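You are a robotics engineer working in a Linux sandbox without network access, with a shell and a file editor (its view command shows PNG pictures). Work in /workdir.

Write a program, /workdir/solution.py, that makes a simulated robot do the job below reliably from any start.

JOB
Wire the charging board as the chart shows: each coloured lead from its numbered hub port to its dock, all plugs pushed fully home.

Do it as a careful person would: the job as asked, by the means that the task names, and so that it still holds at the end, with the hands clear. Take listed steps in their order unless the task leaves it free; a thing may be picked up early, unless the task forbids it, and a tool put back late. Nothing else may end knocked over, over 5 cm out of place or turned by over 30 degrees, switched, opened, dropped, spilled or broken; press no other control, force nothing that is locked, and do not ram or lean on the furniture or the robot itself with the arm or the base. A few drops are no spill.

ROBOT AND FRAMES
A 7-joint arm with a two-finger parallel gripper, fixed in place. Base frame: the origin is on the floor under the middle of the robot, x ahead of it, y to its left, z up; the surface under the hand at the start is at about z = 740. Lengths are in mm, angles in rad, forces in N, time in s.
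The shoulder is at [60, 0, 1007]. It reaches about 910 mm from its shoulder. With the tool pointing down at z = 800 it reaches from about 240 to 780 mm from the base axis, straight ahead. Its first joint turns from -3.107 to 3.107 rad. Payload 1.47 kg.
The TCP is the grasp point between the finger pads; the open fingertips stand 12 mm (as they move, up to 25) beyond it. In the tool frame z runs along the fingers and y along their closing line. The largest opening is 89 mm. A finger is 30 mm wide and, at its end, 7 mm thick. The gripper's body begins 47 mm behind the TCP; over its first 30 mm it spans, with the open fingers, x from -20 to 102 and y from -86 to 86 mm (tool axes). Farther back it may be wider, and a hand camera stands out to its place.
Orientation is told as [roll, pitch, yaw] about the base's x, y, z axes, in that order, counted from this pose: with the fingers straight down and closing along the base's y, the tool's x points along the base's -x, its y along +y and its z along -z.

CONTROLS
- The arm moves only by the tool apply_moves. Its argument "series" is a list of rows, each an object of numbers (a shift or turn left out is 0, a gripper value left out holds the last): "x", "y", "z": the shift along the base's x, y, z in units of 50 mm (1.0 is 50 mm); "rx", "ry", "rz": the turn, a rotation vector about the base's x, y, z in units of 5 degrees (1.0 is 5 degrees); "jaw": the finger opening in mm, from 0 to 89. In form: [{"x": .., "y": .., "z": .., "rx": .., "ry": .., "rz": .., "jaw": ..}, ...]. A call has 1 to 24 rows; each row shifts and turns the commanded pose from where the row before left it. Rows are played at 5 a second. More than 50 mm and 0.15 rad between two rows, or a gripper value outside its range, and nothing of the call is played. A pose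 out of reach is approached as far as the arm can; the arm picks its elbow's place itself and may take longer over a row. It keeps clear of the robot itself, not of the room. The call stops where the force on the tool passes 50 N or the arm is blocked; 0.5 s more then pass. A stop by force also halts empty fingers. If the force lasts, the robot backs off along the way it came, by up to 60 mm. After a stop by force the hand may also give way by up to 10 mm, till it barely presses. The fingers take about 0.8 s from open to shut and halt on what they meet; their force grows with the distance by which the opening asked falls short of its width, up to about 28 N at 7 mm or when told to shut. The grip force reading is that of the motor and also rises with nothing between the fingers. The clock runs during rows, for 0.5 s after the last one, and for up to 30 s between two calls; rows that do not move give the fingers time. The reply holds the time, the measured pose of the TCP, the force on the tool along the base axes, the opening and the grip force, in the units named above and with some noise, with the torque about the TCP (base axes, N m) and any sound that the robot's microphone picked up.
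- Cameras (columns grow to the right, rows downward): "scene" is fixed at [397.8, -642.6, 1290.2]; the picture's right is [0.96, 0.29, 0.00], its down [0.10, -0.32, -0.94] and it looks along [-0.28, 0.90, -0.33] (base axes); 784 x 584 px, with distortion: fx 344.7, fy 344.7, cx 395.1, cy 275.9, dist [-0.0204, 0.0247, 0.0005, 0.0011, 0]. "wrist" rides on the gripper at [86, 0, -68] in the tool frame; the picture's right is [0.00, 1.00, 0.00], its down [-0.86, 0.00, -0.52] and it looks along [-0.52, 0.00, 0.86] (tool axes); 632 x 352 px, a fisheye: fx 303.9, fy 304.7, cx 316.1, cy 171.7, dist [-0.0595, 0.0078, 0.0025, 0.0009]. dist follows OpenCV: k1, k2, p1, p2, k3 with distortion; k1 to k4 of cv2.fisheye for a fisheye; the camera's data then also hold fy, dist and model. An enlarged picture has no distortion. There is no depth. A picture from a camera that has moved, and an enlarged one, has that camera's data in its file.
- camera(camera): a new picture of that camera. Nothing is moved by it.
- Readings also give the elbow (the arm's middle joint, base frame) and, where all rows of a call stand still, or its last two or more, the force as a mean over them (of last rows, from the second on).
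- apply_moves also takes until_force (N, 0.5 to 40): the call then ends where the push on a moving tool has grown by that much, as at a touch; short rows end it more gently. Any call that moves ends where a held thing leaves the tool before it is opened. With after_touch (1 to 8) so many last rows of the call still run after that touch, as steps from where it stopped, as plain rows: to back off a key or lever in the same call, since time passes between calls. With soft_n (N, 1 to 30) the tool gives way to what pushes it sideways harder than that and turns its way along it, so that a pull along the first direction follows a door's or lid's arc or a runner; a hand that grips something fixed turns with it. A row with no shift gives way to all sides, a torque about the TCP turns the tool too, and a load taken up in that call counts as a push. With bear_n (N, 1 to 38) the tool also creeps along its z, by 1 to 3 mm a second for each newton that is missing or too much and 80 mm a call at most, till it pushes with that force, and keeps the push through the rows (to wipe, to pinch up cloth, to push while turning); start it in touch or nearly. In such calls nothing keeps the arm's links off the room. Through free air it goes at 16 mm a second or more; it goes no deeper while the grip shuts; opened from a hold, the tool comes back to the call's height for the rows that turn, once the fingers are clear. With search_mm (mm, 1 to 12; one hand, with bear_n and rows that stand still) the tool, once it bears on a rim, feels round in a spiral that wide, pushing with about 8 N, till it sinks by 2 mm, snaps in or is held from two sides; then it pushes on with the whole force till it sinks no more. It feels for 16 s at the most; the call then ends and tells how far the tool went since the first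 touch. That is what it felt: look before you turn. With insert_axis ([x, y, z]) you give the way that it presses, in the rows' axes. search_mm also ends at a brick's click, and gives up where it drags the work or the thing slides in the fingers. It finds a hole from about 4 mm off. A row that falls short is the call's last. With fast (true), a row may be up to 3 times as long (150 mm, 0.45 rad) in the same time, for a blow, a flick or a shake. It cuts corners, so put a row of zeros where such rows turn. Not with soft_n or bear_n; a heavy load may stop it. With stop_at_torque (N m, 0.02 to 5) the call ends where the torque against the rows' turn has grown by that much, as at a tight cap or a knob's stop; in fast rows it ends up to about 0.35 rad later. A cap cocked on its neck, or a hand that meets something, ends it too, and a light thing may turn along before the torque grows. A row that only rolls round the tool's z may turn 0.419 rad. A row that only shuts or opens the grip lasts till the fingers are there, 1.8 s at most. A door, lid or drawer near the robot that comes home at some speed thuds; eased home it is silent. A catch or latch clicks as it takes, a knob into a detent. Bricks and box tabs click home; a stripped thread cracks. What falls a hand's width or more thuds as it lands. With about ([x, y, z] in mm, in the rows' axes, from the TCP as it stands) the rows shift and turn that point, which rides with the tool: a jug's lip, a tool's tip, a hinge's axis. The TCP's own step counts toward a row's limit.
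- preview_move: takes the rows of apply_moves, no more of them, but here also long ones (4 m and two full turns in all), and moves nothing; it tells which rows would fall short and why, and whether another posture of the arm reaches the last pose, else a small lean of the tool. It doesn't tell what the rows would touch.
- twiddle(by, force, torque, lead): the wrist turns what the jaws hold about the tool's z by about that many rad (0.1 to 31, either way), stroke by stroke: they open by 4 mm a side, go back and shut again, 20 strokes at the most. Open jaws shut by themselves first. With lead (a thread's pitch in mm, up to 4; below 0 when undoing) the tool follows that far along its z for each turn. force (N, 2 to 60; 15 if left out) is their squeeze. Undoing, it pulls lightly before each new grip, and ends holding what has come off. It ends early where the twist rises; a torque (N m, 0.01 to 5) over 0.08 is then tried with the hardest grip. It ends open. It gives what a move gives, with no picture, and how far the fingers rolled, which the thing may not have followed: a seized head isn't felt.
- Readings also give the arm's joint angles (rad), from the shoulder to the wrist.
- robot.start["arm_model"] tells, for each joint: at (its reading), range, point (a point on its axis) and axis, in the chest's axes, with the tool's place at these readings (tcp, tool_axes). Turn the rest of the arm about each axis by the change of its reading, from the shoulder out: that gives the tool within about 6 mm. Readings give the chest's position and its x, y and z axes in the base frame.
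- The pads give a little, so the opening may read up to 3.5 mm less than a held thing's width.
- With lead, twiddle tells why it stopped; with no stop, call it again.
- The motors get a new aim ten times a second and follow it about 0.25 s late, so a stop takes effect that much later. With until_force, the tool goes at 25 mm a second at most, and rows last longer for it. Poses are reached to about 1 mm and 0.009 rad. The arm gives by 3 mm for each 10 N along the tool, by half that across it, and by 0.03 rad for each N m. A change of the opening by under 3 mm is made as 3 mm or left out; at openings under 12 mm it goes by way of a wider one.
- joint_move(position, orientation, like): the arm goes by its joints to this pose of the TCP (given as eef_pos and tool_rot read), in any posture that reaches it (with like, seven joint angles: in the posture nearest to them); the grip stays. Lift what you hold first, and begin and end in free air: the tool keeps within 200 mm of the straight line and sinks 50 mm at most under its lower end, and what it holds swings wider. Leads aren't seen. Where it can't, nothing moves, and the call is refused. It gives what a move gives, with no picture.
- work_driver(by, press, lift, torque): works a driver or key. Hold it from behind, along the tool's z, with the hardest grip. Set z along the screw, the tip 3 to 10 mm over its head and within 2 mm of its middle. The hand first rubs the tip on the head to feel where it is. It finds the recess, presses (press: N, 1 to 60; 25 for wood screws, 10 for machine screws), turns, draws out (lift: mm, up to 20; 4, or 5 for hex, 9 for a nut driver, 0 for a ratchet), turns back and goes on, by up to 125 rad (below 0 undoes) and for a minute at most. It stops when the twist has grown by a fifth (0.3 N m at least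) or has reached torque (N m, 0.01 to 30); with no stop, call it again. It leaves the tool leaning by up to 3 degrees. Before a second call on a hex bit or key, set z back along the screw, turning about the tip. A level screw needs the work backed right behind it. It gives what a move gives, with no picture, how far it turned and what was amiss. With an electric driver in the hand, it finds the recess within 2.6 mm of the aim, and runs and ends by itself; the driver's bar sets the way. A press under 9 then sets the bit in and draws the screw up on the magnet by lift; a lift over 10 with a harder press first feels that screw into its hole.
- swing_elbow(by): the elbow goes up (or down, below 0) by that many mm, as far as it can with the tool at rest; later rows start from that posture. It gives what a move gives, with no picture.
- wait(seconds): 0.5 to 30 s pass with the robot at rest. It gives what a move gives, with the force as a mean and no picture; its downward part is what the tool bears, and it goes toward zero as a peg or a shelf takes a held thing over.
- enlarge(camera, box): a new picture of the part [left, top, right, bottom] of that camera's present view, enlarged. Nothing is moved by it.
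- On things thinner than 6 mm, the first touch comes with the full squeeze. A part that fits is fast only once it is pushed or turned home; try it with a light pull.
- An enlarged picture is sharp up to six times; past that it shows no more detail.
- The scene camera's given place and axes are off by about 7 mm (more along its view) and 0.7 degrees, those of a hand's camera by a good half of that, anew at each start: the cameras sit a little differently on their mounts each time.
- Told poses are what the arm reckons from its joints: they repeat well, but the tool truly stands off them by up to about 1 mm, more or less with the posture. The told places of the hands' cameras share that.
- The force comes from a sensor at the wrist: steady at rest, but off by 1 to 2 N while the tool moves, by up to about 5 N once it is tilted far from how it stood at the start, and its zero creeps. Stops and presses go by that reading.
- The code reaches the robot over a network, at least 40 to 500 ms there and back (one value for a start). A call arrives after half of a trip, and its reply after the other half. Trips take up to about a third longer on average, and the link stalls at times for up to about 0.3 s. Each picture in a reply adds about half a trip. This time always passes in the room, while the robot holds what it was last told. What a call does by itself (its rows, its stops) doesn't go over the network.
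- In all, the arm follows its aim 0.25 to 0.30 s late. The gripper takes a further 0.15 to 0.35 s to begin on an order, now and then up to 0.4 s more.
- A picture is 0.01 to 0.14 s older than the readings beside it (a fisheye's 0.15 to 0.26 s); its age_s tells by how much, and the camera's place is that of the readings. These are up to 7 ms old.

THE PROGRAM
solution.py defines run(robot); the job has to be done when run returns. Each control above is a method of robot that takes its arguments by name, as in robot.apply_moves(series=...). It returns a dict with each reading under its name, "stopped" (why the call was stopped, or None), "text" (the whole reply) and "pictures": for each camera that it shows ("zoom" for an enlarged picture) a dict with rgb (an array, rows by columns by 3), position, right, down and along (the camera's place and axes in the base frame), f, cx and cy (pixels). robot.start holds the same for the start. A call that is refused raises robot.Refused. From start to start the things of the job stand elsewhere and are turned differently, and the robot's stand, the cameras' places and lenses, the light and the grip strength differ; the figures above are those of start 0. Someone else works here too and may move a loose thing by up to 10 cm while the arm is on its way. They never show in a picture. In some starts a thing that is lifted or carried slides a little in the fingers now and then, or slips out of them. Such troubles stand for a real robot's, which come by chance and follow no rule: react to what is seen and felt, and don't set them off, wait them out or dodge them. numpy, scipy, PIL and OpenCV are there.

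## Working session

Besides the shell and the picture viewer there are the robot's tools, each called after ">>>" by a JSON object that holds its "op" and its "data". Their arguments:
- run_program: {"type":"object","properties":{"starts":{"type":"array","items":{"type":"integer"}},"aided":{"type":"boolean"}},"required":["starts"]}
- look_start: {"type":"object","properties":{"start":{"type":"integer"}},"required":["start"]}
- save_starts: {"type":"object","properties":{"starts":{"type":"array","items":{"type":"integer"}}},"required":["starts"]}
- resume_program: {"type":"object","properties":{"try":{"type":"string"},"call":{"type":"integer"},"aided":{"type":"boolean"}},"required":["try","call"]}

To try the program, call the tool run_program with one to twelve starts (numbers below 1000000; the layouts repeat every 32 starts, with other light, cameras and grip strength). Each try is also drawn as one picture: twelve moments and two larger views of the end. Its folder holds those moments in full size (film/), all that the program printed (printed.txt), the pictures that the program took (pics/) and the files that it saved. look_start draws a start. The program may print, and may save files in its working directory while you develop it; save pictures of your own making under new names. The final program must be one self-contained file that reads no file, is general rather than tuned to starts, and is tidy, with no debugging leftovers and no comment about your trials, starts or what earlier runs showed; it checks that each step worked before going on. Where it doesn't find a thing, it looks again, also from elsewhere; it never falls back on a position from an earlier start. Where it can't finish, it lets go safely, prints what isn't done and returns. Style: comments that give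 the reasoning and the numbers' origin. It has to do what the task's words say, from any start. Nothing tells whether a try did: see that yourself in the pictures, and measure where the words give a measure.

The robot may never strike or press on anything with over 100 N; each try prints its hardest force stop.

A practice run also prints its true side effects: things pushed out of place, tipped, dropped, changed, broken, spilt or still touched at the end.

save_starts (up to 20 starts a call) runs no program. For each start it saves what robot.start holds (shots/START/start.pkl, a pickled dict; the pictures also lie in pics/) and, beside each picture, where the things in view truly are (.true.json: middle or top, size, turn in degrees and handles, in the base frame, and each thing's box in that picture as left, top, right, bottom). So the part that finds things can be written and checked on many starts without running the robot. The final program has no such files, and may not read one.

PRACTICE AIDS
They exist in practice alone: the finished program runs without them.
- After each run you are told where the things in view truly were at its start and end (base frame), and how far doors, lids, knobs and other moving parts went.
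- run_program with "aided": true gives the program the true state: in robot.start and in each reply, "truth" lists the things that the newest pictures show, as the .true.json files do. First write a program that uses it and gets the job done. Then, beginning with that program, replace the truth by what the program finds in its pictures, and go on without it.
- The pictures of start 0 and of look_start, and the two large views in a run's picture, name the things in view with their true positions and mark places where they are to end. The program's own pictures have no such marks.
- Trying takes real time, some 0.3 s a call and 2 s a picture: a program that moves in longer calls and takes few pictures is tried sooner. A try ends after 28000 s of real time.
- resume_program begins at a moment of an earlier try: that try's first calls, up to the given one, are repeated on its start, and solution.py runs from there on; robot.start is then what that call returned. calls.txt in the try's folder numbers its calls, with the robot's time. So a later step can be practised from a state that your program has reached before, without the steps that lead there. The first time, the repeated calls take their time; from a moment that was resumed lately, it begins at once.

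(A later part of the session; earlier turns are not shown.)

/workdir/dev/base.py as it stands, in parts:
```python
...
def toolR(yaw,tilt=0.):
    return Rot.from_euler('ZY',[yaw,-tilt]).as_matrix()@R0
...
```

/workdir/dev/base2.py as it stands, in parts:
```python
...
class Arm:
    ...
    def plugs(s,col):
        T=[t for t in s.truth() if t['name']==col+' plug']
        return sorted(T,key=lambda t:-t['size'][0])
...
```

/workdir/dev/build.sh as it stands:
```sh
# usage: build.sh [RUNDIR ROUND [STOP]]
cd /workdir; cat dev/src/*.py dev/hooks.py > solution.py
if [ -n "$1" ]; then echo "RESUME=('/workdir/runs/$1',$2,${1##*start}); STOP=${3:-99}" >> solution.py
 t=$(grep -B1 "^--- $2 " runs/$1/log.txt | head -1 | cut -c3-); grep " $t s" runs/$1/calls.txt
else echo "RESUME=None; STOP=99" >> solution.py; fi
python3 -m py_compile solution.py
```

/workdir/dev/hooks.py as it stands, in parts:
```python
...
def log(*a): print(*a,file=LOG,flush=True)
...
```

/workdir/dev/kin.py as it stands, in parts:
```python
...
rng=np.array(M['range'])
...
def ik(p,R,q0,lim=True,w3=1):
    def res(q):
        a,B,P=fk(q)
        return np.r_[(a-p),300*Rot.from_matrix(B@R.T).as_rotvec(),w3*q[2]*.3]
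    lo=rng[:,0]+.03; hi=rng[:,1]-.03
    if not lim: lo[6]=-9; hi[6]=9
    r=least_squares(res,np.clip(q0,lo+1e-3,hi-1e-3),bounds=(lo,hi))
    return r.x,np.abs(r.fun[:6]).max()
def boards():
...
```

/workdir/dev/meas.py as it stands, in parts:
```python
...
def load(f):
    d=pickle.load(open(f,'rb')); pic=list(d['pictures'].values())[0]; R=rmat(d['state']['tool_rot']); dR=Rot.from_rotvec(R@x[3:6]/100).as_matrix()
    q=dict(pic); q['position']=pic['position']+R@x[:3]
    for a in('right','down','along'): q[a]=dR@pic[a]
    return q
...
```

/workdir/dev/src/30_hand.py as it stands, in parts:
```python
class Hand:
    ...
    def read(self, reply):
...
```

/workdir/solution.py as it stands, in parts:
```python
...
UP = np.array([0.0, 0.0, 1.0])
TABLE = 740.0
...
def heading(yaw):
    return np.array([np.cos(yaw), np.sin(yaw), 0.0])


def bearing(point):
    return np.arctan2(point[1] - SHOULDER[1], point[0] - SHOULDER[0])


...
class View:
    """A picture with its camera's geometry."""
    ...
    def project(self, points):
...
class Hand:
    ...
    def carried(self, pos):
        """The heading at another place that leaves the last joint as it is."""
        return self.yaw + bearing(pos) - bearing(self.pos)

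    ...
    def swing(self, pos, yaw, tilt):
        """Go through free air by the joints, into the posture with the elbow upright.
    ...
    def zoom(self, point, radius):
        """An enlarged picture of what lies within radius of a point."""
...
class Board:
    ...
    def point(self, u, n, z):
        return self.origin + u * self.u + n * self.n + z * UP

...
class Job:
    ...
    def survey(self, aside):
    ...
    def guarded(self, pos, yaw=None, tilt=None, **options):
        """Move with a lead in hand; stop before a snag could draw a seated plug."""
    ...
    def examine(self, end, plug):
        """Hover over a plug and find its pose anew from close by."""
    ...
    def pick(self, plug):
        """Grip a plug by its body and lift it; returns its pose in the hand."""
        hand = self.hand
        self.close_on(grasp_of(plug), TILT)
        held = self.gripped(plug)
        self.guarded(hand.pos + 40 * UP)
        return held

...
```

View /workdir/dev/v.jpg

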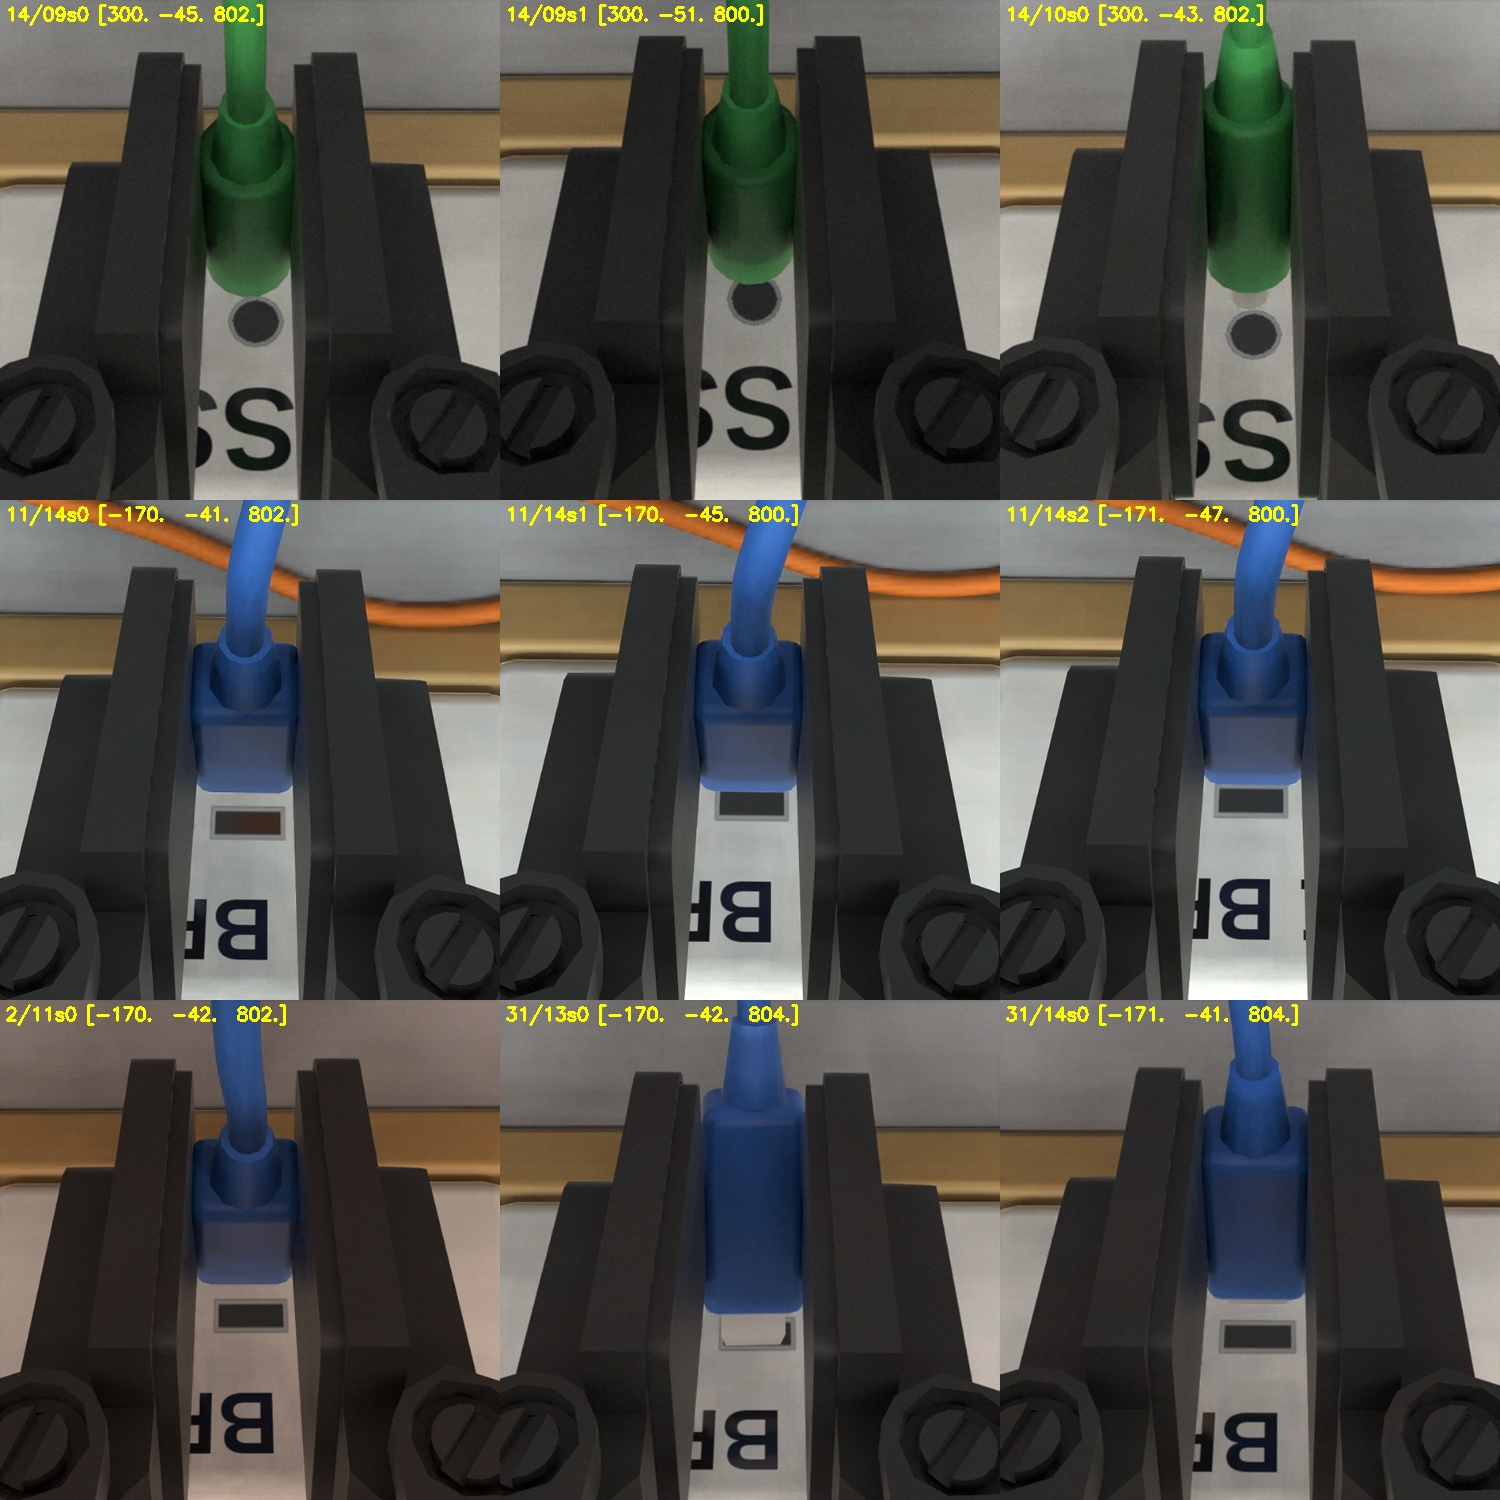

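```bash
cd /workdir; cat dev/kin.py dev/t_reach2.py; cat > dev/t_side.py <<'E'
import re,glob,sys
for f in sorted(sum([glob.glob(f'runs/{p}_*/log.txt') for p in sys.argv[1:]],[])):
    B=open(f).read().split('--- ')[1:]
    for a,b in zip(B,B[1:]):
        m=re.search(r'connect (\w+) plug for (.*)',a)
        if not m: continue
        c=m.group(1)[0]; first='A' if 'port' in m.group(2) else 'B'; sec='B' if first=='A' else 'A'
        g=lambda t,k:(re.search(k+r':(\S+)',t) or [0,'-'])[1]
        hv=lambda t:(re.search(r'hover (\S+).*\[(.*?)\]\n',t) or [0,'-','-'])
        if 'landing' in a and 'push' in a and (c in 'rb' or sec=='A'):
            j7=re.findall(r'sight.*\s(\S+)\s*\]\n',a)[-1]
            print(f[5:-8],a.split()[0],'hoist',c+first,g(a,c+first),'j7',j7,re.search(r'landing (\[.*?\])',a)[1],'->',g(b,c+sec),hv(b)[2])
        if 'tip over' in a:
            print(f[5:-8],a.split()[0],'    TIP',c+first,g(a,c+first),hv(a)[2],re.search(r'tip over (\S+)',a)[1],'SHORT' in a,'->',g(b,c+first),hv(b)[2])
E
python3 dev/t_side.py 018 019 020 021
```

```text
import numpy as np,pickle,json
from scipy.spatial.transform import Rotation as Rot
from scipy.optimize import least_squares
exec(open('dev/base.py').read())
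st=pickle.load(open('shots/0/start.pkl','rb')); M=st['arm_model']
at=np.array(M['at']); pts=np.array(M['point'])+[0,0,1007]; ax=np.array(M['axis']); ax/=np.linalg.norm(ax,axis=1)[:,None]
rng=np.array(M['range'])
def fk(q):
    R=np.eye(3); t=np.zeros(3); P=[]
    for i in range(7):
        P.append(R@pts[i]+t)
        Ri=Rot.from_rotvec(ax[i]*(q[i]-at[i])).as_matrix()
        t=t+R@(pts[i]-Ri@pts[i]); R=R@Ri
    return R@(np.array(M['tcp'])+[0,0,1007])+t, R@np.array(M['tool_axes']).T, np.array(P)
def ik(p,R,q0,lim=True,w3=1):
    def res(q):
        a,B,P=fk(q)
        return np.r_[(a-p),300*Rot.from_matrix(B@R.T).as_rotvec(),w3*q[2]*.3]
    lo=rng[:,0]+.03; hi=rng[:,1]-.03
    if not lim: lo[6]=-9; hi[6]=9
    r=least_squares(res,np.clip(q0,lo+1e-3,hi-1e-3),bounds=(lo,hi))
    return r.x,np.abs(r.fun[:6]).max()
def boards():
    off={'travel toothbrush':-300,'face brush':-170,'lash curler':170,'water flosser':300}; B={}
    for s in range(32):
        for cam in('scene','wrist'):
            for t in json.load(open(f'shots/{s}/pics/000_{cam}.true.json'))['things']:
                if t['name'] in off:
                    y=np.radians(t['yaw']); u=np.array([np.cos(y),np.sin(y),0])
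                    B[s]=(np.array(t['centre'])*[1,1,0]-u*off[t['name']],u,np.array([-u[1],u[0],0]),y+np.pi/2)
    return B
if __name__=='__main__':
    np.set_printoptions(precision=2,suppress=True,linewidth=200)
    for s,(c,u,n,yaw) in boards().items():
        out=[]
        for o,t in((-300,.2),(-170,.2),(-60,0),(60,0),(170,.2),(300,.2)):
            p=c+u*o-n*70+Z*798; az=np.arctan2(p[1],p[0]-60)
            q,e=ik(p,toolR(yaw,t),np.array([az,.3,0,2,0,1,az-np.pi-yaw]),False)
            out.append(q[6])
        q,e=ik(p,toolR(yaw,t),q,True)
        print(s,c[:2].round(),round(np.degrees(yaw)),np.array(out),'flosser on - branch',q,fk(q)[2][3].round(),round(e,1))
exec(open('dev/kin.py').read().split("\nif __name__")[0])
for r,z,t in ((690,1285,.7),(760,1160,.7),(790,1160,.7),(330,1285,.7),(300,1000,0),(260,1000,0),(700,1000,0),(660,1000,.14),(400,890,.3)):
    az=.7; p=np.array([60+r*np.cos(az),r*np.sin(az),z]); q,e=ik(p,toolR(az+.39,t),np.array([az,.3,0,2,0,1,2.75]))
    print(r,z,t,q.round(2),round(e,1))
print(rng)
020_start1 2 hoist rA 52,-134,149(0.98) j7 -2.8 [ 340. -190.  740.] -> 295,-165,-63(0.97) 0.2 0.1
020_start1 7 hoist gB -200,-186,-20(0.97) j7 2.4 [ 450. -200.  740.] -> 420,-196,-76(0.97) 0.1 0.5
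020_start1 9 hoist bA 26,-240,105(0.98) j7 -2.6 [-240. -180.  740.] -> -230,-148,82(0.98)  0.4 -0. 
020_start13 1 hoist rA 122,-83,111(0.97) j7 3.1 [ 330. -210.  740.] -> 290,-196,-84(0.98) -0.  -0.1
020_start13 5 hoist gB -46,-147,-77(0.95) j7 2.1 [ -10. -160.  740.] -> 39,-137,87(0.88) -
020_start13 9 hoist bA 132,-231,119(0.98) j7 -2.8 [-220. -200.  740.] -> -215,-173,67(0.99)  0.4 -0. 
020_start20 3 hoist bB 193,-80,96(0.98) j7 -2.6 [-340. -200.  740.] -> -310,-193,65(0.97) 0.1 0. 
020_start20 5 hoist rB 65,-132,74(0.97) j7 2.8 [ -10. -180.  740.] -> 29,-174,69(0.97) 0.4 0.2
020_start20 7 hoist gB -123,-153,-117(0.95) j7 2.8 [ -10. -150.  740.] -> 12,-140,82(0.99S)  0.2 93.8
020_start20 8     TIP gA 12,-140,82(0.99S)  0.2 93.8 -0.8 False -> 14,-140,82(0.95S)  -1.5 116.2
020_start20 9     TIP gA 14,-140,82(0.95S)  -1.5 116.2 -0.8 False -> 18,-137,78(0.98S)  -1.9 120.4
020_start20 10     TIP gA 18,-137,78(0.98S)  -1.9 120.4 0.8 False -> 20,-129,73(0.99)   0.8 -12.9
020_start3 3 hoist rB 443,-102,10(0.96) j7 3.1 [ 450. -180.  740.] -> 393,-161,-100(0.93) -
020_start3 6 hoist oB 19,-125,-95(0.98) j7 -2.2 [   0. -150.  740.] -> -33,-139,-87(0.97) -0.3 -0.4
020_start3 9 hoist bB 186,-122,101(0.96) j7 -2.2 [  -0. -200.  740.] -> 83,-177,-70(0.97S) -
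020_start6 1 hoist rA 127,-81,69(0.98) j7 3. [ 300. -170.  740.] -> 267,-163,-78(0.96)  0.3 -0. 
020_start6 5 hoist bB 0,-160,79(0.97) j7 -2.9 [  -0. -180.  740.] -> -35,-179,-97(0.95)  0.2 -0. 
020_start7 8 hoist bB -36,-132,99(0.97) j7 -2.6 [  -0. -200.  740.] -> -43,-177,-95(0.97)  0.3 -0. 
020_start7 10 hoist gB -174,-134,-70(0.97) j7 2.2 [ -10. -150.  740.] -> 17,-151,78(0.96S)  -1.6 115.5
020_start7 11     TIP gA 17,-151,78(0.96S)  -1.6 115.5 0.8 False -> 20,-144,79(0.97)  1.7 -4.4
021_start11 12 hoist rB -407,-173,119(0.97) j7 2.4 [ 380. -180.  740.] -> 328,-201,-135(0.94) -0.1 15.8
021_start11 13 hoist bA 85,-112,64(0.94) j7 -2.9 [ 210. -200.  740.] -> 185,-191,-160(0.96) -1.1 -0.2
021_start11 34     TIP bB -22,-140,57(0.93S) 11.2 88.  -0.8 False -> -24,-145,62(0.85S) -
021_start12 1 hoist rA 171,-85,91(0.93) j7 -3.1 [ 320. -190.  740.] -> 296,-216,-106(0.99S)  1.6 88.9
021_start12 2     TIP rB 296,-216,-106(0.99S)  1.6 88.9 0.8 False -> 296,-202,-99(0.93) -1.3 -0.8
021_start12 6 hoist bA 18,-207,73(0.93) j7 -2.8 [-310. -180.  740.] -> -295,-187,86(0.96) -0.5 -0.8
021_start12 9 hoist gB -228,-154,-49(0.99) j7 2.5 [  -0. -150.  740.] -> 6,-183,105(0.94) -1.2 -0.6
021_start14 3 hoist rA 56,-130,72(0.96) j7 -3. [ 280. -170.  740.] -> 254,-205,-102(0.99)   0.4 -26.6
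021_start14 11 hoist bA -14,-236,77(0.96) j7 -2.8 [-300. -150.  740.] -> -296,-231,149(0.95) -1.2  0.7
021_start16 1 hoist rA 130,-80,110(0.91) j7 3. [ 280. -160.  740.] -> 259,-179,-51(0.97) -0.5  0.1
021_start16 8 hoist bA 103,-229,63(0.94) j7 -3.1 [-280. -190.  740.] -> -271,-232,130(0.99S)  0.7 90.8
021_start16 9     TIP bB -271,-232,130(0.99S)  0.7 90.8 -0.8 False -> -271,-260,167(0.93) -1.3  0.3
021_start17 2 hoist rA 106,-105,74(0.94) j7 3. [ 300. -130.  740.] -> 287,-159,-71(0.99)  0.3 -0.3
021_start17 7 hoist bA -17,-183,55(0.98) j7 -3.1 [-360. -140.  740.] -> -345,-164,91(0.97)  0.  -0.1
021_start19 3 hoist rA 72,-168,100(0.96) j7 3. [ 140. -210.  740.] -> 167,-223,-93(0.92)  0.1 -0.2
021_start19 5 hoist bA 194,-148,75(0.93) j7 -2.8 [-350. -160.  740.] -> -351,-179,74(0.99)   0.3 -26. 
021_start19 8 hoist gB -201,-153,-45(0.97) j7 2.4 [  10. -150.  740.] -> 19,-160,94(0.91) -1.6 -0.3
021_start2 6 hoist rA 55,-91,76(0.98) j7 -3.1 [ 350. -130.  740.] -> 320,-155,-84(0.96) -0.2  0.6
021_start2 8 hoist bA 71,-274,105(0.97) j7 -2.7 [-310. -160.  740.] -> -304,-161,118(0.93) -2.8 70.6
021_start2 9     TIP bB -304,-161,118(0.93) -2.8 70.6 0.8 True -> -307,-152,118(0.91) -
021_start21 5     TIP rB 459,-149,3(0.92)  -2.9 107.6 -0.8 False -> 106,-105,85(0.93) -
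021_start21 10 hoist oB -82,-97,-111(0.94) j7 -2.2 [  -0. -140.  740.] -> -12,-158,-94(0.97) -0.7  0.1
021_start24 3 hoist rA 70,-127,54(0.97) j7 -3.1 [-170. -180.  740.] -> -102,-206,74(0.96) -1.7 -0.8
021_start24 5 hoist bB 134,-158,103(0.91) j7 -2.5 [  80. -150.  740.] -> 68,-145,-90(0.95) -0.5  0.2
021_start25 3 hoist rA 113,-74,92(0.91) j7 3. [ 370. -130.  740.] -> 349,-153,-81(0.98) -0.1  0.1
021_start25 15 hoist bA 167,-258,96(0.92) j7 -3. [-280. -190.  740.] -> -273,-244,129(0.99S)  1.5 91.8
021_start25 16     TIP bB -273,-244,129(0.99S)  1.5 91.8 -0.8 True -> -274,-268,159(0.92) -0.7 -0.3
021_start31 5 hoist rA 56,-162,56(0.92) j7 -3. [  60. -200.  740.] -> 81,-193,144(0.99) -0.5 -4.8
021_start31 10 hoist bA 205,-222,86(0.94) j7 -2.6 [-280. -160.  740.] -> -266,-202,140(0.97S)  0.8 89.9
021_start31 11     TIP bB -266,-202,140(0.97S)  0.8 89.9 0.8 True -> -243,-219,154(0.98S)  1.2 90.1
021_start31 12     TIP bB -243,-219,154(0.98S)  1.2 90.1 -0.8 False -> -235,-235,-179(0.94) -1.4  0.6
021_start6 2 hoist rA 126,-81,70(0.97) j7 3. [-180. -130.  740.] -> -155,-163,70(0.94) -0.2 -0.1
021_start6 11 hoist bA -357,-119,83(0.93) j7 -3. [-260. -200.  740.] -> -268,-243,154(0.95) -1.1  0.4
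021_start6 13 hoist gB -15,-265,-172(0.96) j7 2.5 [ -10. -160.  740.] -> -14,-186,132(0.92) -8.4  0.3
```

```bash
cd /workdir; grep -n "def hoist" -A32 dev/src_020/70_job.py; cat > dev/t_reach3.py <<'E'
exec(open('dev/kin.py').read().split("\nif __name__")[0])
print(rng.round(2))
for t in (0,.14,.3,.45):
  row=[]
  for r in (300,350,400,450,500,550,600):
    best=0; az=.7; q=np.array([az,0,0,2,0,1,2.])
    for z in range(1000,1420,10):
        p=np.array([60+r*np.cos(az),r*np.sin(az),z]); q2,e=ik(p,toolR(az,t),q,False)
        if e>1: break
        best=z; q=q2
    row.append((r,best))
  print(t,row,q.round(2))
E
python3 dev/t_reach3.py
```

```text
212:    def hoist(self, end, survey):
213-        """Lift the lead till it hangs free, and lay it down on top of the others on the way to the socket."""
214-        hand, board = self.hand, self.board
215-        side = np.sign(bearing(board.socket(end.u)) - np.pi - self.socket_yaw(end))
216-
217-        def over(spot, height):
218-            yaw = bearing(spot) - np.pi - side * 2.75
219-            return spot + 40 * heading(yaw) + height * UP, yaw
220-
221-        u, n, _ = board.local(hand.pos)
222-        start = board.point(np.clip(u, -300, 300), np.clip(n, survey.edge + 80, -170), TABLE)
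223-        spot = survey.landing(end, self.dice)
224-        self.guarded(*over(start, 250), 0.3)
225-        self.guarded(*over(start, HANG + 45), HOIST_TILT)
226-        above, yaw = over(spot, HANG + 45)
227-        self.guarded(above, yaw, HOIST_TILT)
228-        self.guarded(above - 45 * UP)
229-        front = board.point(end.u, -120, TABLE + HANG)
230-        self.guarded(front - min(np.linalg.norm(front - hand.pos), HANG - 130) * UP, self.socket_yaw(end), 0.3)
231-        self.on_top = end.colour
232-
233-    def carry(self, end):
234-        """Take a plug over the other leads to the front of its socket, with slack in its own."""
235-        hand, board = self.hand, self.board
236-        u, n, _ = board.local(hand.pos)
237-        u, n = np.array([u - end.other.u, n + 40]) * min(1, 300 / np.hypot(u - end.other.u, n + 40)) + [end.other.u, -40]
238-        self.guarded(board.point(u, min(n, -130), TABLE + 200))
239-        self.guarded(board.point(end.u, -130, TABLE + 170), self.socket_yaw(end))
240-
241-    def gripped(self, plug):
242-        hand = self.hand
243-        if abs(hand.width - plug.kind.width) > 0.8:
244-            raise Trouble(f"the grip on the {plug.colour} plug reads {hand.width} mm")
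[[-3.05  3.05]
 [-2.02  2.06]
 [-3.05  3.05]
 [-0.05  3.16]
 [-3.05  3.05]
 [-1.66  3.11]
 [-3.05  3.05]]
0 [(300, 1370), (350, 1340), (400, 1320), (450, 1290), (500, 1250), (550, 1200), (600, 1140)] [ 0.7   0.69 -0.    0.54  0.    1.91  3.14]
0.14 [(300, 1390), (350, 1370), (400, 1350), (450, 1320), (500, 1290), (550, 1250), (600, 1200)] [ 0.7   0.68 -0.    0.4   0.    1.92  3.14]
0.3 [(300, 1410), (350, 1410), (400, 1390), (450, 1360), (500, 1330), (550, 1300), (600, 1260)] [ 0.7   0.59 -0.    0.4   0.    1.84  3.14]
0.45 [(300, 1410), (350, 1410), (400, 1410), (450, 1400), (500, 1380), (550, 1350), (600, 1310)] [ 0.7   0.53 -0.    0.4   0.    1.76  3.14]
```

```bash
cd /workdir; STEP=1.3 C=2 python3 dev/sv.py 11:15,16,20,22,26,30,34,37
```

```text
(no output)
```

View /workdir/dev/v.jpg

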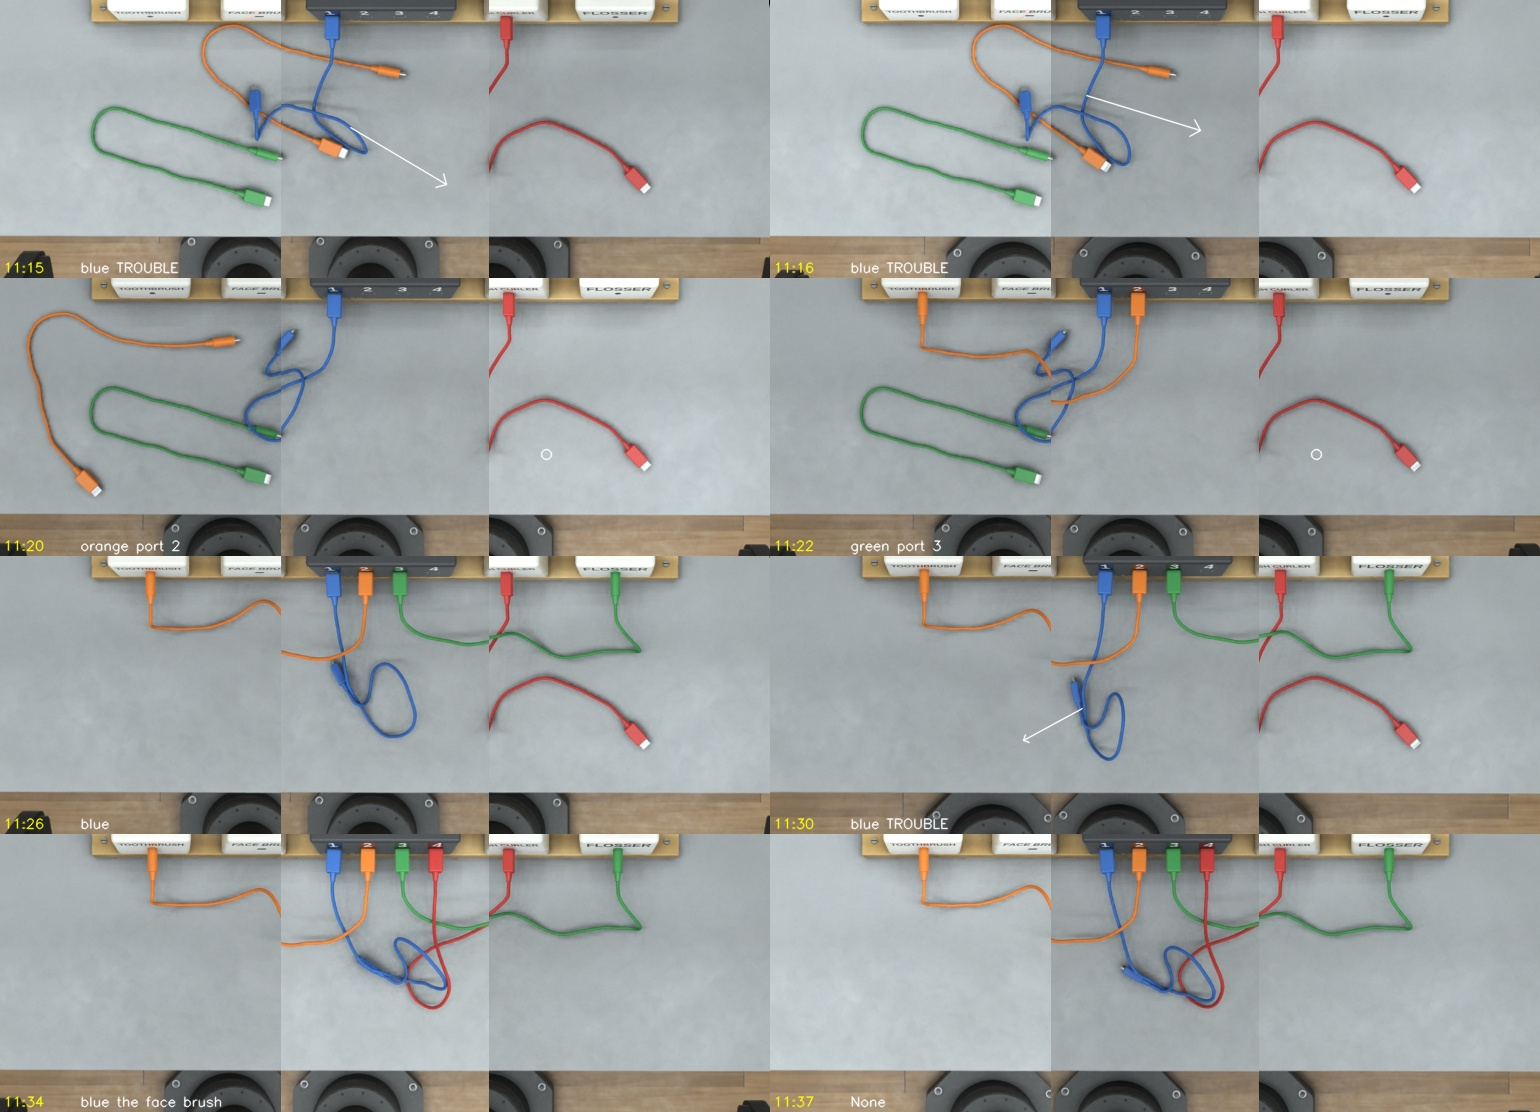

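View /workdir/runs/021_start24/film.png

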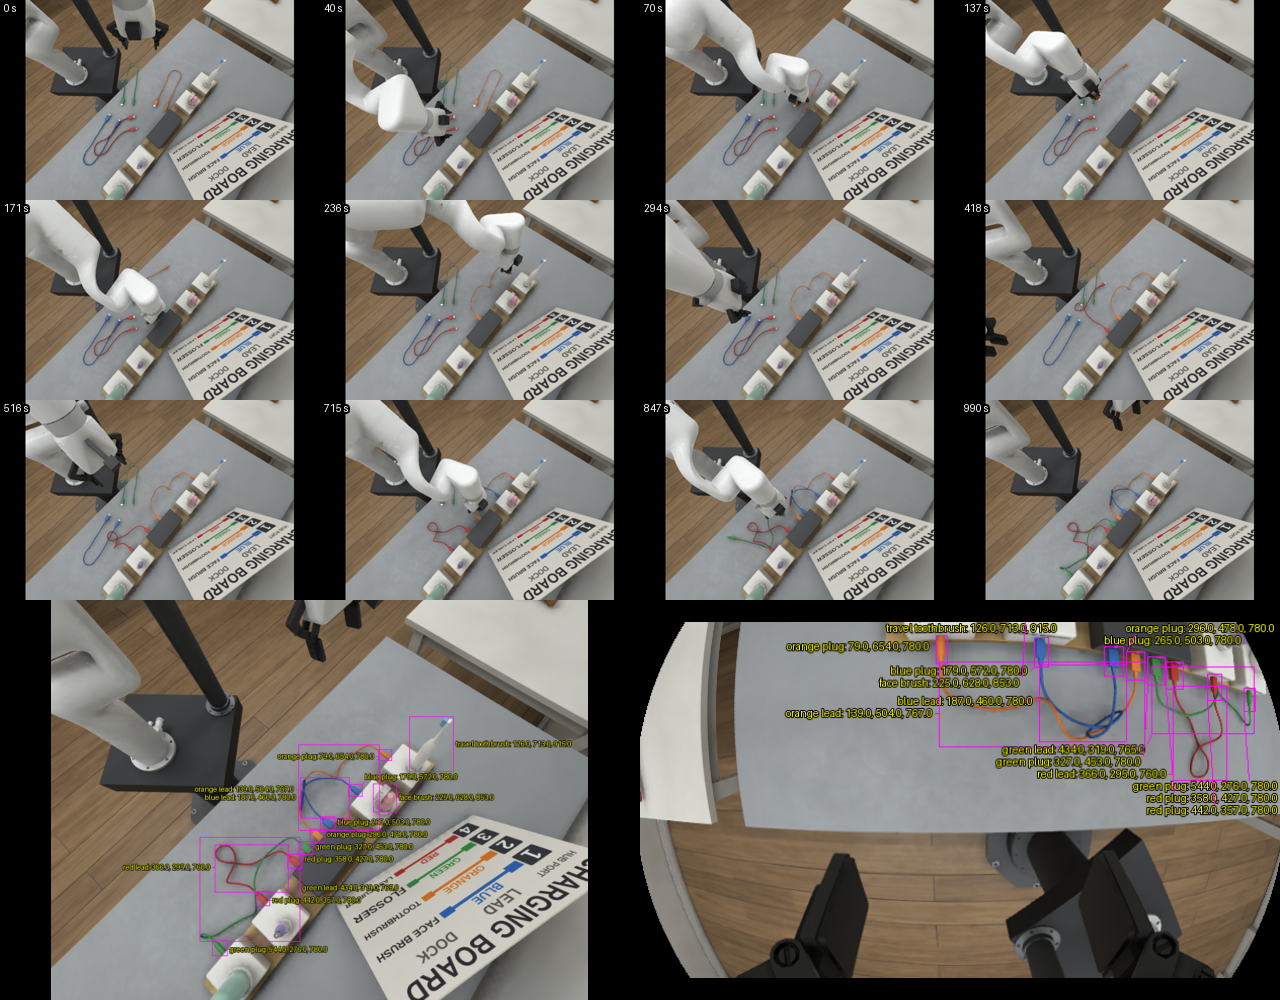

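```bash
cd /workdir; cp -r dev/src dev/src_021; sh dev/build.sh 021_start17 1 1; grep -A1 "^--- 1 " runs/021_start17/log.txt; cat >> solution.py <<'E'

def _adv(self, lead, survey):
    hand, board = self.hand, self.board
    end=self.leads[0].ends[0]
    plug=self.examine(end,survey.plugs[end]); self.pick(plug)
    spot=board.point(0,-170,TABLE)
    n=[0]
    sc=hand.robot.camera(camera='scene')['pictures']['scene']; V=View(sc)
    def snap(tag):
        n[0]+=1
        a=V.project(hand.pos); b=V.project(hand.pos-520*UP); c=(a+b)/2; h=max(abs(a-b))/2+25
        box=np.clip(np.r_[c-h,c+h],0,[783,583,783,583])
        try:
            p=hand.robot.enlarge(camera='scene',box=box.tolist())['pictures']['zoom']; cv2.imwrite(f'x{n[0]:02d}s.png',p['rgb'][:,:,::-1])
        except Exception as e: log(e)
        v=hand.zoom(hand.pos-470*UP-40*heading(hand.yaw),90); cv2.imwrite(f'x{n[0]:02d}w.png',v.rgb[:,:,::-1])
        log(n[0],tag,hand.reply['clock'],hand.pos,hand.yaw,hand.reply['joint angles'])
    y=lambda s: bearing(spot)-np.pi-s*2.75
    self.guarded(spot+250*UP,hand.carried(spot)); snap('250')
    hand.swing(spot+250*UP,y(-1),0); snap('250 turned')
    self.guarded(spot+520*UP,y(-1),-.15); snap('top')
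    for w in (3,6,12,25):
        hand.read(hand.robot.wait(seconds=w)); snap('wait')
    self.guarded(spot+520*UP,y(-1),0)
    hand.swing(spot+520*UP,y(1),-.15); snap('turned back')
    for w in (3,6,12):
        hand.read(hand.robot.wait(seconds=w)); snap('wait')
Job.advance=_adv
E
```

```text
19 37.9 s apply_moves
--- 1 t=52 edge -277.0 next: red; seated 
    bA:-18,-183,56(0.96) bB:16,-134,55(0.98) oA:-16,-69,-114(0.97) oB:9,-14,-115(0.98) gA:-182,-215,-57(0.91) gB:-214,-165,-57(0.97) rA:85,-67,79(0.94) rB:96,-8,78(0.85)
```

>>> {"op": "resume_program", "data": {"try": "021_start17", "call": 19}}

```text
start 17: the program ran to its end; ended at 183 s after 53 calls; force stops 0; side effects: ch blue lead a is still touched; picture: runs/022_start17/film.png
truly, at the start (base frame, mm): blue lead middle [402.0, 96.0, 742.0]; blue plug middle [365.0, 224.0, 745.0], turned 3.0 degrees; blue plug middle [425.0, 226.0, 745.0], turned 3.0 degrees; orange lead middle [418.0, 408.0, 743.0]; orange plug middle [455.0, 293.0, 745.0], turned -166.0 degrees; orange plug middle [514.0, 306.0, 746.0], turned -166.0 degrees; green lead middle [127.0, 405.0, 741.0]; green plug middle [241.0, 335.0, 745.0], turned -109.0 degrees; green plug middle [260.0, 390.0, 746.0], turned -109.0 degrees; red lead middle [605.0, 113.0, 743.0]; red plug middle [519.0, 214.0, 745.0], turned 28.0 degrees; red plug middle [573.0, 241.0, 745.0], turned 28.0 degrees; lash curler middle [673.0, 228.0, 864.0], turned -52.0 degrees
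truly, at the end (base frame, mm): blue lead middle [348.0, 172.0, 1050.0]; blue plug middle [388.0, 222.0, 1235.0], turned -33.0 degrees; blue plug middle [361.0, 163.0, 815.0], turned 154.0 degrees; orange lead middle [418.0, 408.0, 743.0]; orange plug middle [455.0, 293.0, 745.0], turned -166.0 degrees; orange plug middle [514.0, 306.0, 746.0], turned -166.0 degrees; green lead middle [127.0, 405.0, 741.0]; green plug middle [241.0, 335.0, 745.0], turned -109.0 degrees; green plug middle [260.0, 390.0, 746.0], turned -109.0 degrees; red lead middle [605.0, 113.0, 743.0]; red plug middle [519.0, 214.0, 745.0], turned 28.0 degrees; red plug middle [573.0, 241.0, 745.0], turned 28.0 degrees
```

```bash
cd /workdir; cat runs/022_start17/log.txt | tail -14; python3 - <<'E'
import cv2,glob,numpy as np
R=[]
for k in 'sw':
    ims=[cv2.resize(cv2.imread(f),(330,330),interpolation=cv2.INTER_AREA) for f in sorted(glob.glob(f'runs/022_start17/x*{k}.png'))]
    while len(ims)%6: ims.append(ims[0]*0)
    R+= [np.hstack(ims[i:i+6]) for i in range(0,len(ims),6)]
cv2.imwrite('dev/v.jpg',np.vstack(R))
E
```

```text
  touch -0.2 [-0.6 -0.4 -0.2]
  grip 16.8 28.0
1 250 82.7 [385.2 220.3 988.7] -4.671615251680102 [0.436, -0.325, 0.082, 2.325, 0.176, 1.084, 1.969]
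2 250 turned 89.0 [386.3 220.  989.8] 0.19700000000000006 [0.853, -0.278, -0.236, 2.253, -0.07, 1.159, -2.684]
3 top 101.0 [ 386.   219.9 1260. ] 0.20339433534610363 [0.792, 0.094, -0.272, 1.023, 0.091, 2.169, -2.782]
4 wait 104.9 [ 385.8  219.9 1260. ] 0.20339433534610363 [0.792, 0.094, -0.272, 1.023, 0.091, 2.169, -2.782]
5 wait 111.8 [ 385.8  219.9 1260. ] 0.20339433534610363 [0.792, 0.094, -0.272, 1.023, 0.091, 2.169, -2.782]
6 wait 124.7 [ 385.8  219.9 1260. ] 0.20339433534610363 [0.792, 0.094, -0.272, 1.023, 0.091, 2.169, -2.782]
7 wait 150.5 [ 385.8  219.9 1260. ] 0.20339433534610363 [0.792, 0.094, -0.272, 1.023, 0.091, 2.169, -2.782]
  SWING [ 0.2  0.2 -0.1] [ 0.8 -0.1 -0.2  1.3 -0.   2.  -2.7] [ 1.   0.1 -0.5  1.  -0.   2.2  2.7] 6.8 None
8 turned back 158.9 [ 386.   219.9 1259.9] -5.300185307179586 [1.035, 0.098, -0.459, 1.026, -0.019, 2.162, 2.723]
9 wait 162.8 [ 385.9  219.9 1260. ] -5.299185307179587 [1.033, 0.098, -0.457, 1.026, -0.019, 2.162, 2.723]
10 wait 169.8 [ 385.9  219.9 1260. ] -5.299185307179587 [1.033, 0.098, -0.457, 1.026, -0.019, 2.162, 2.723]
11 wait 182.6 [ 385.9  219.9 1260. ] -5.299185307179587 [1.033, 0.098, -0.457, 1.026, -0.019, 2.162, 2.723]
```

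View /workdir/dev/v.jpg

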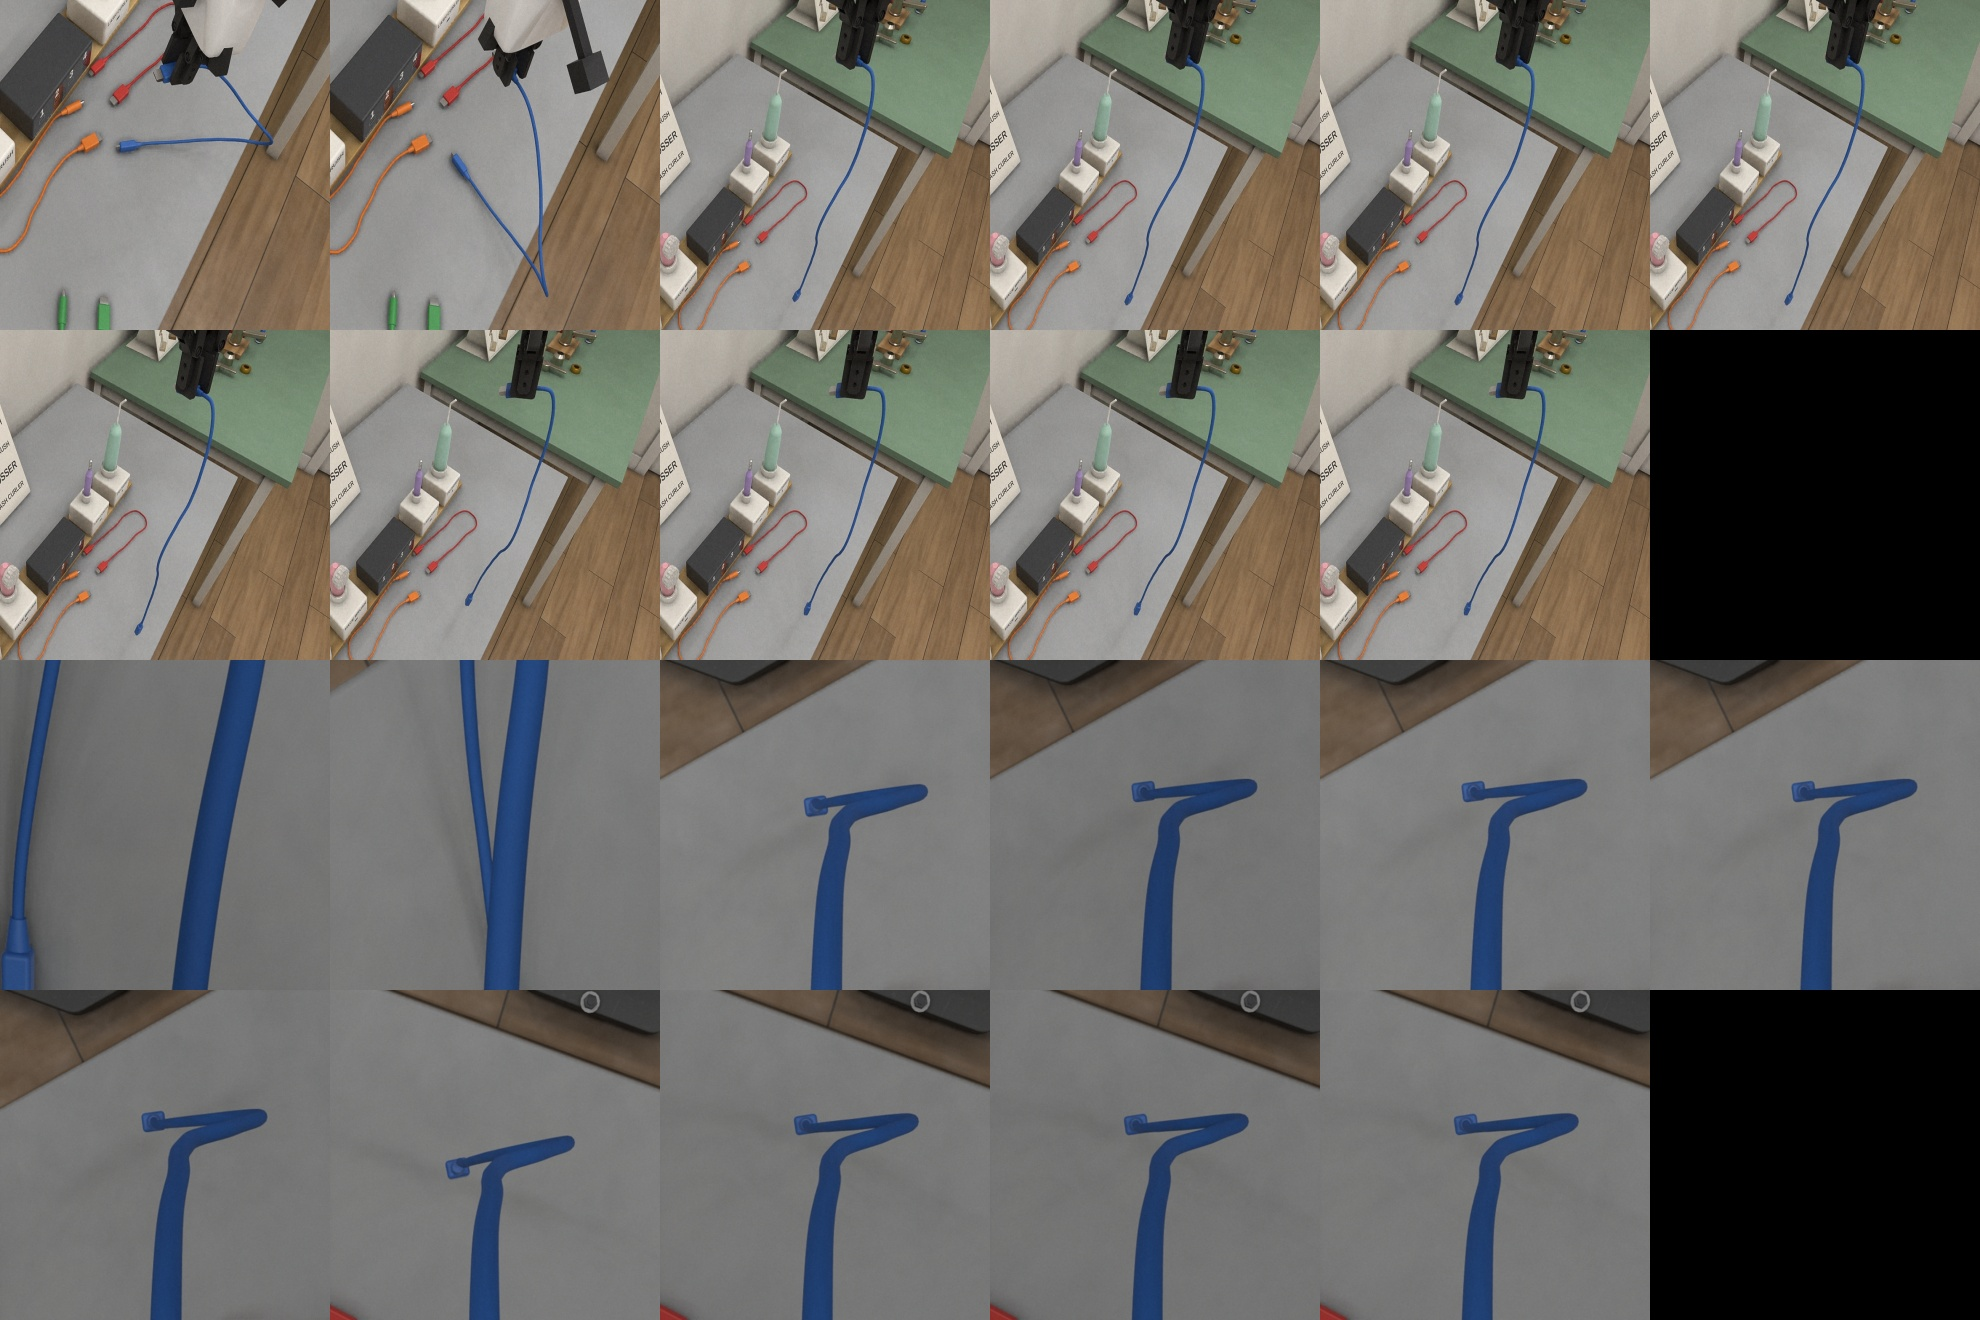

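```bash
cd /workdir; cat > dev/t_things.py <<'E'
exec(open('dev/kin.py').read().split("\nif __name__")[0])
import collections
N=collections.Counter()
for s,(c,u,n,yaw) in boards().items():
    out=set()
    for cam in('scene','wrist'):
        for t in json.load(open(f'shots/{s}/pics/000_{cam}.true.json'))['things']:
            N[t['name']]+=1
    sh=np.array([60,0,0])-c
    print(s,round(sh@u),round(sh@n),end=' | ')
print(N)
E
python3 dev/t_things.py; python3 - <<'E'
import cv2,numpy as np
ims=[cv2.resize(cv2.imread(f'shots/{s}/pics/000_scene.png'),(392,292),interpolation=cv2.INTER_AREA) for s in (0,2,4,5,8,9,10,15,18,22,23,26,27,28,29,30)]
cv2.imwrite('dev/v.jpg',np.vstack([np.hstack(ims[i:i+4]) for i in range(0,16,4)]))
E
```

```text
0 15 -629 | 1 127 -624 | 2 119 -604 | 3 136 -643 | 4 -36 -699 | 5 140 -592 | 6 -15 -656 | 7 83 -617 | 9 114 -589 | 10 59 -645 | 11 -53 -706 | 12 116 -593 | 13 15 -622 | 14 93 -664 | 15 -16 -640 | 16 -22 -621 | 17 -28 -623 | 18 74 -682 | 19 -5 -712 | 20 101 -653 | 21 134 -593 | 23 108 -642 | 24 97 -595 | 25 -33 -592 | 26 129 -652 | 27 -46 -621 | 28 133 -655 | 29 115 -676 | 31 128 -666 | Counter({'blue plug': 116, 'orange plug': 116, 'green plug': 116, 'red plug': 116, 'blue lead': 58, 'orange lead': 58, 'green lead': 58, 'red lead': 58, 'lash curler': 42, 'face brush': 30, 'water flosser': 30, 'travel toothbrush': 28, 'wiring chart': 2})
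```

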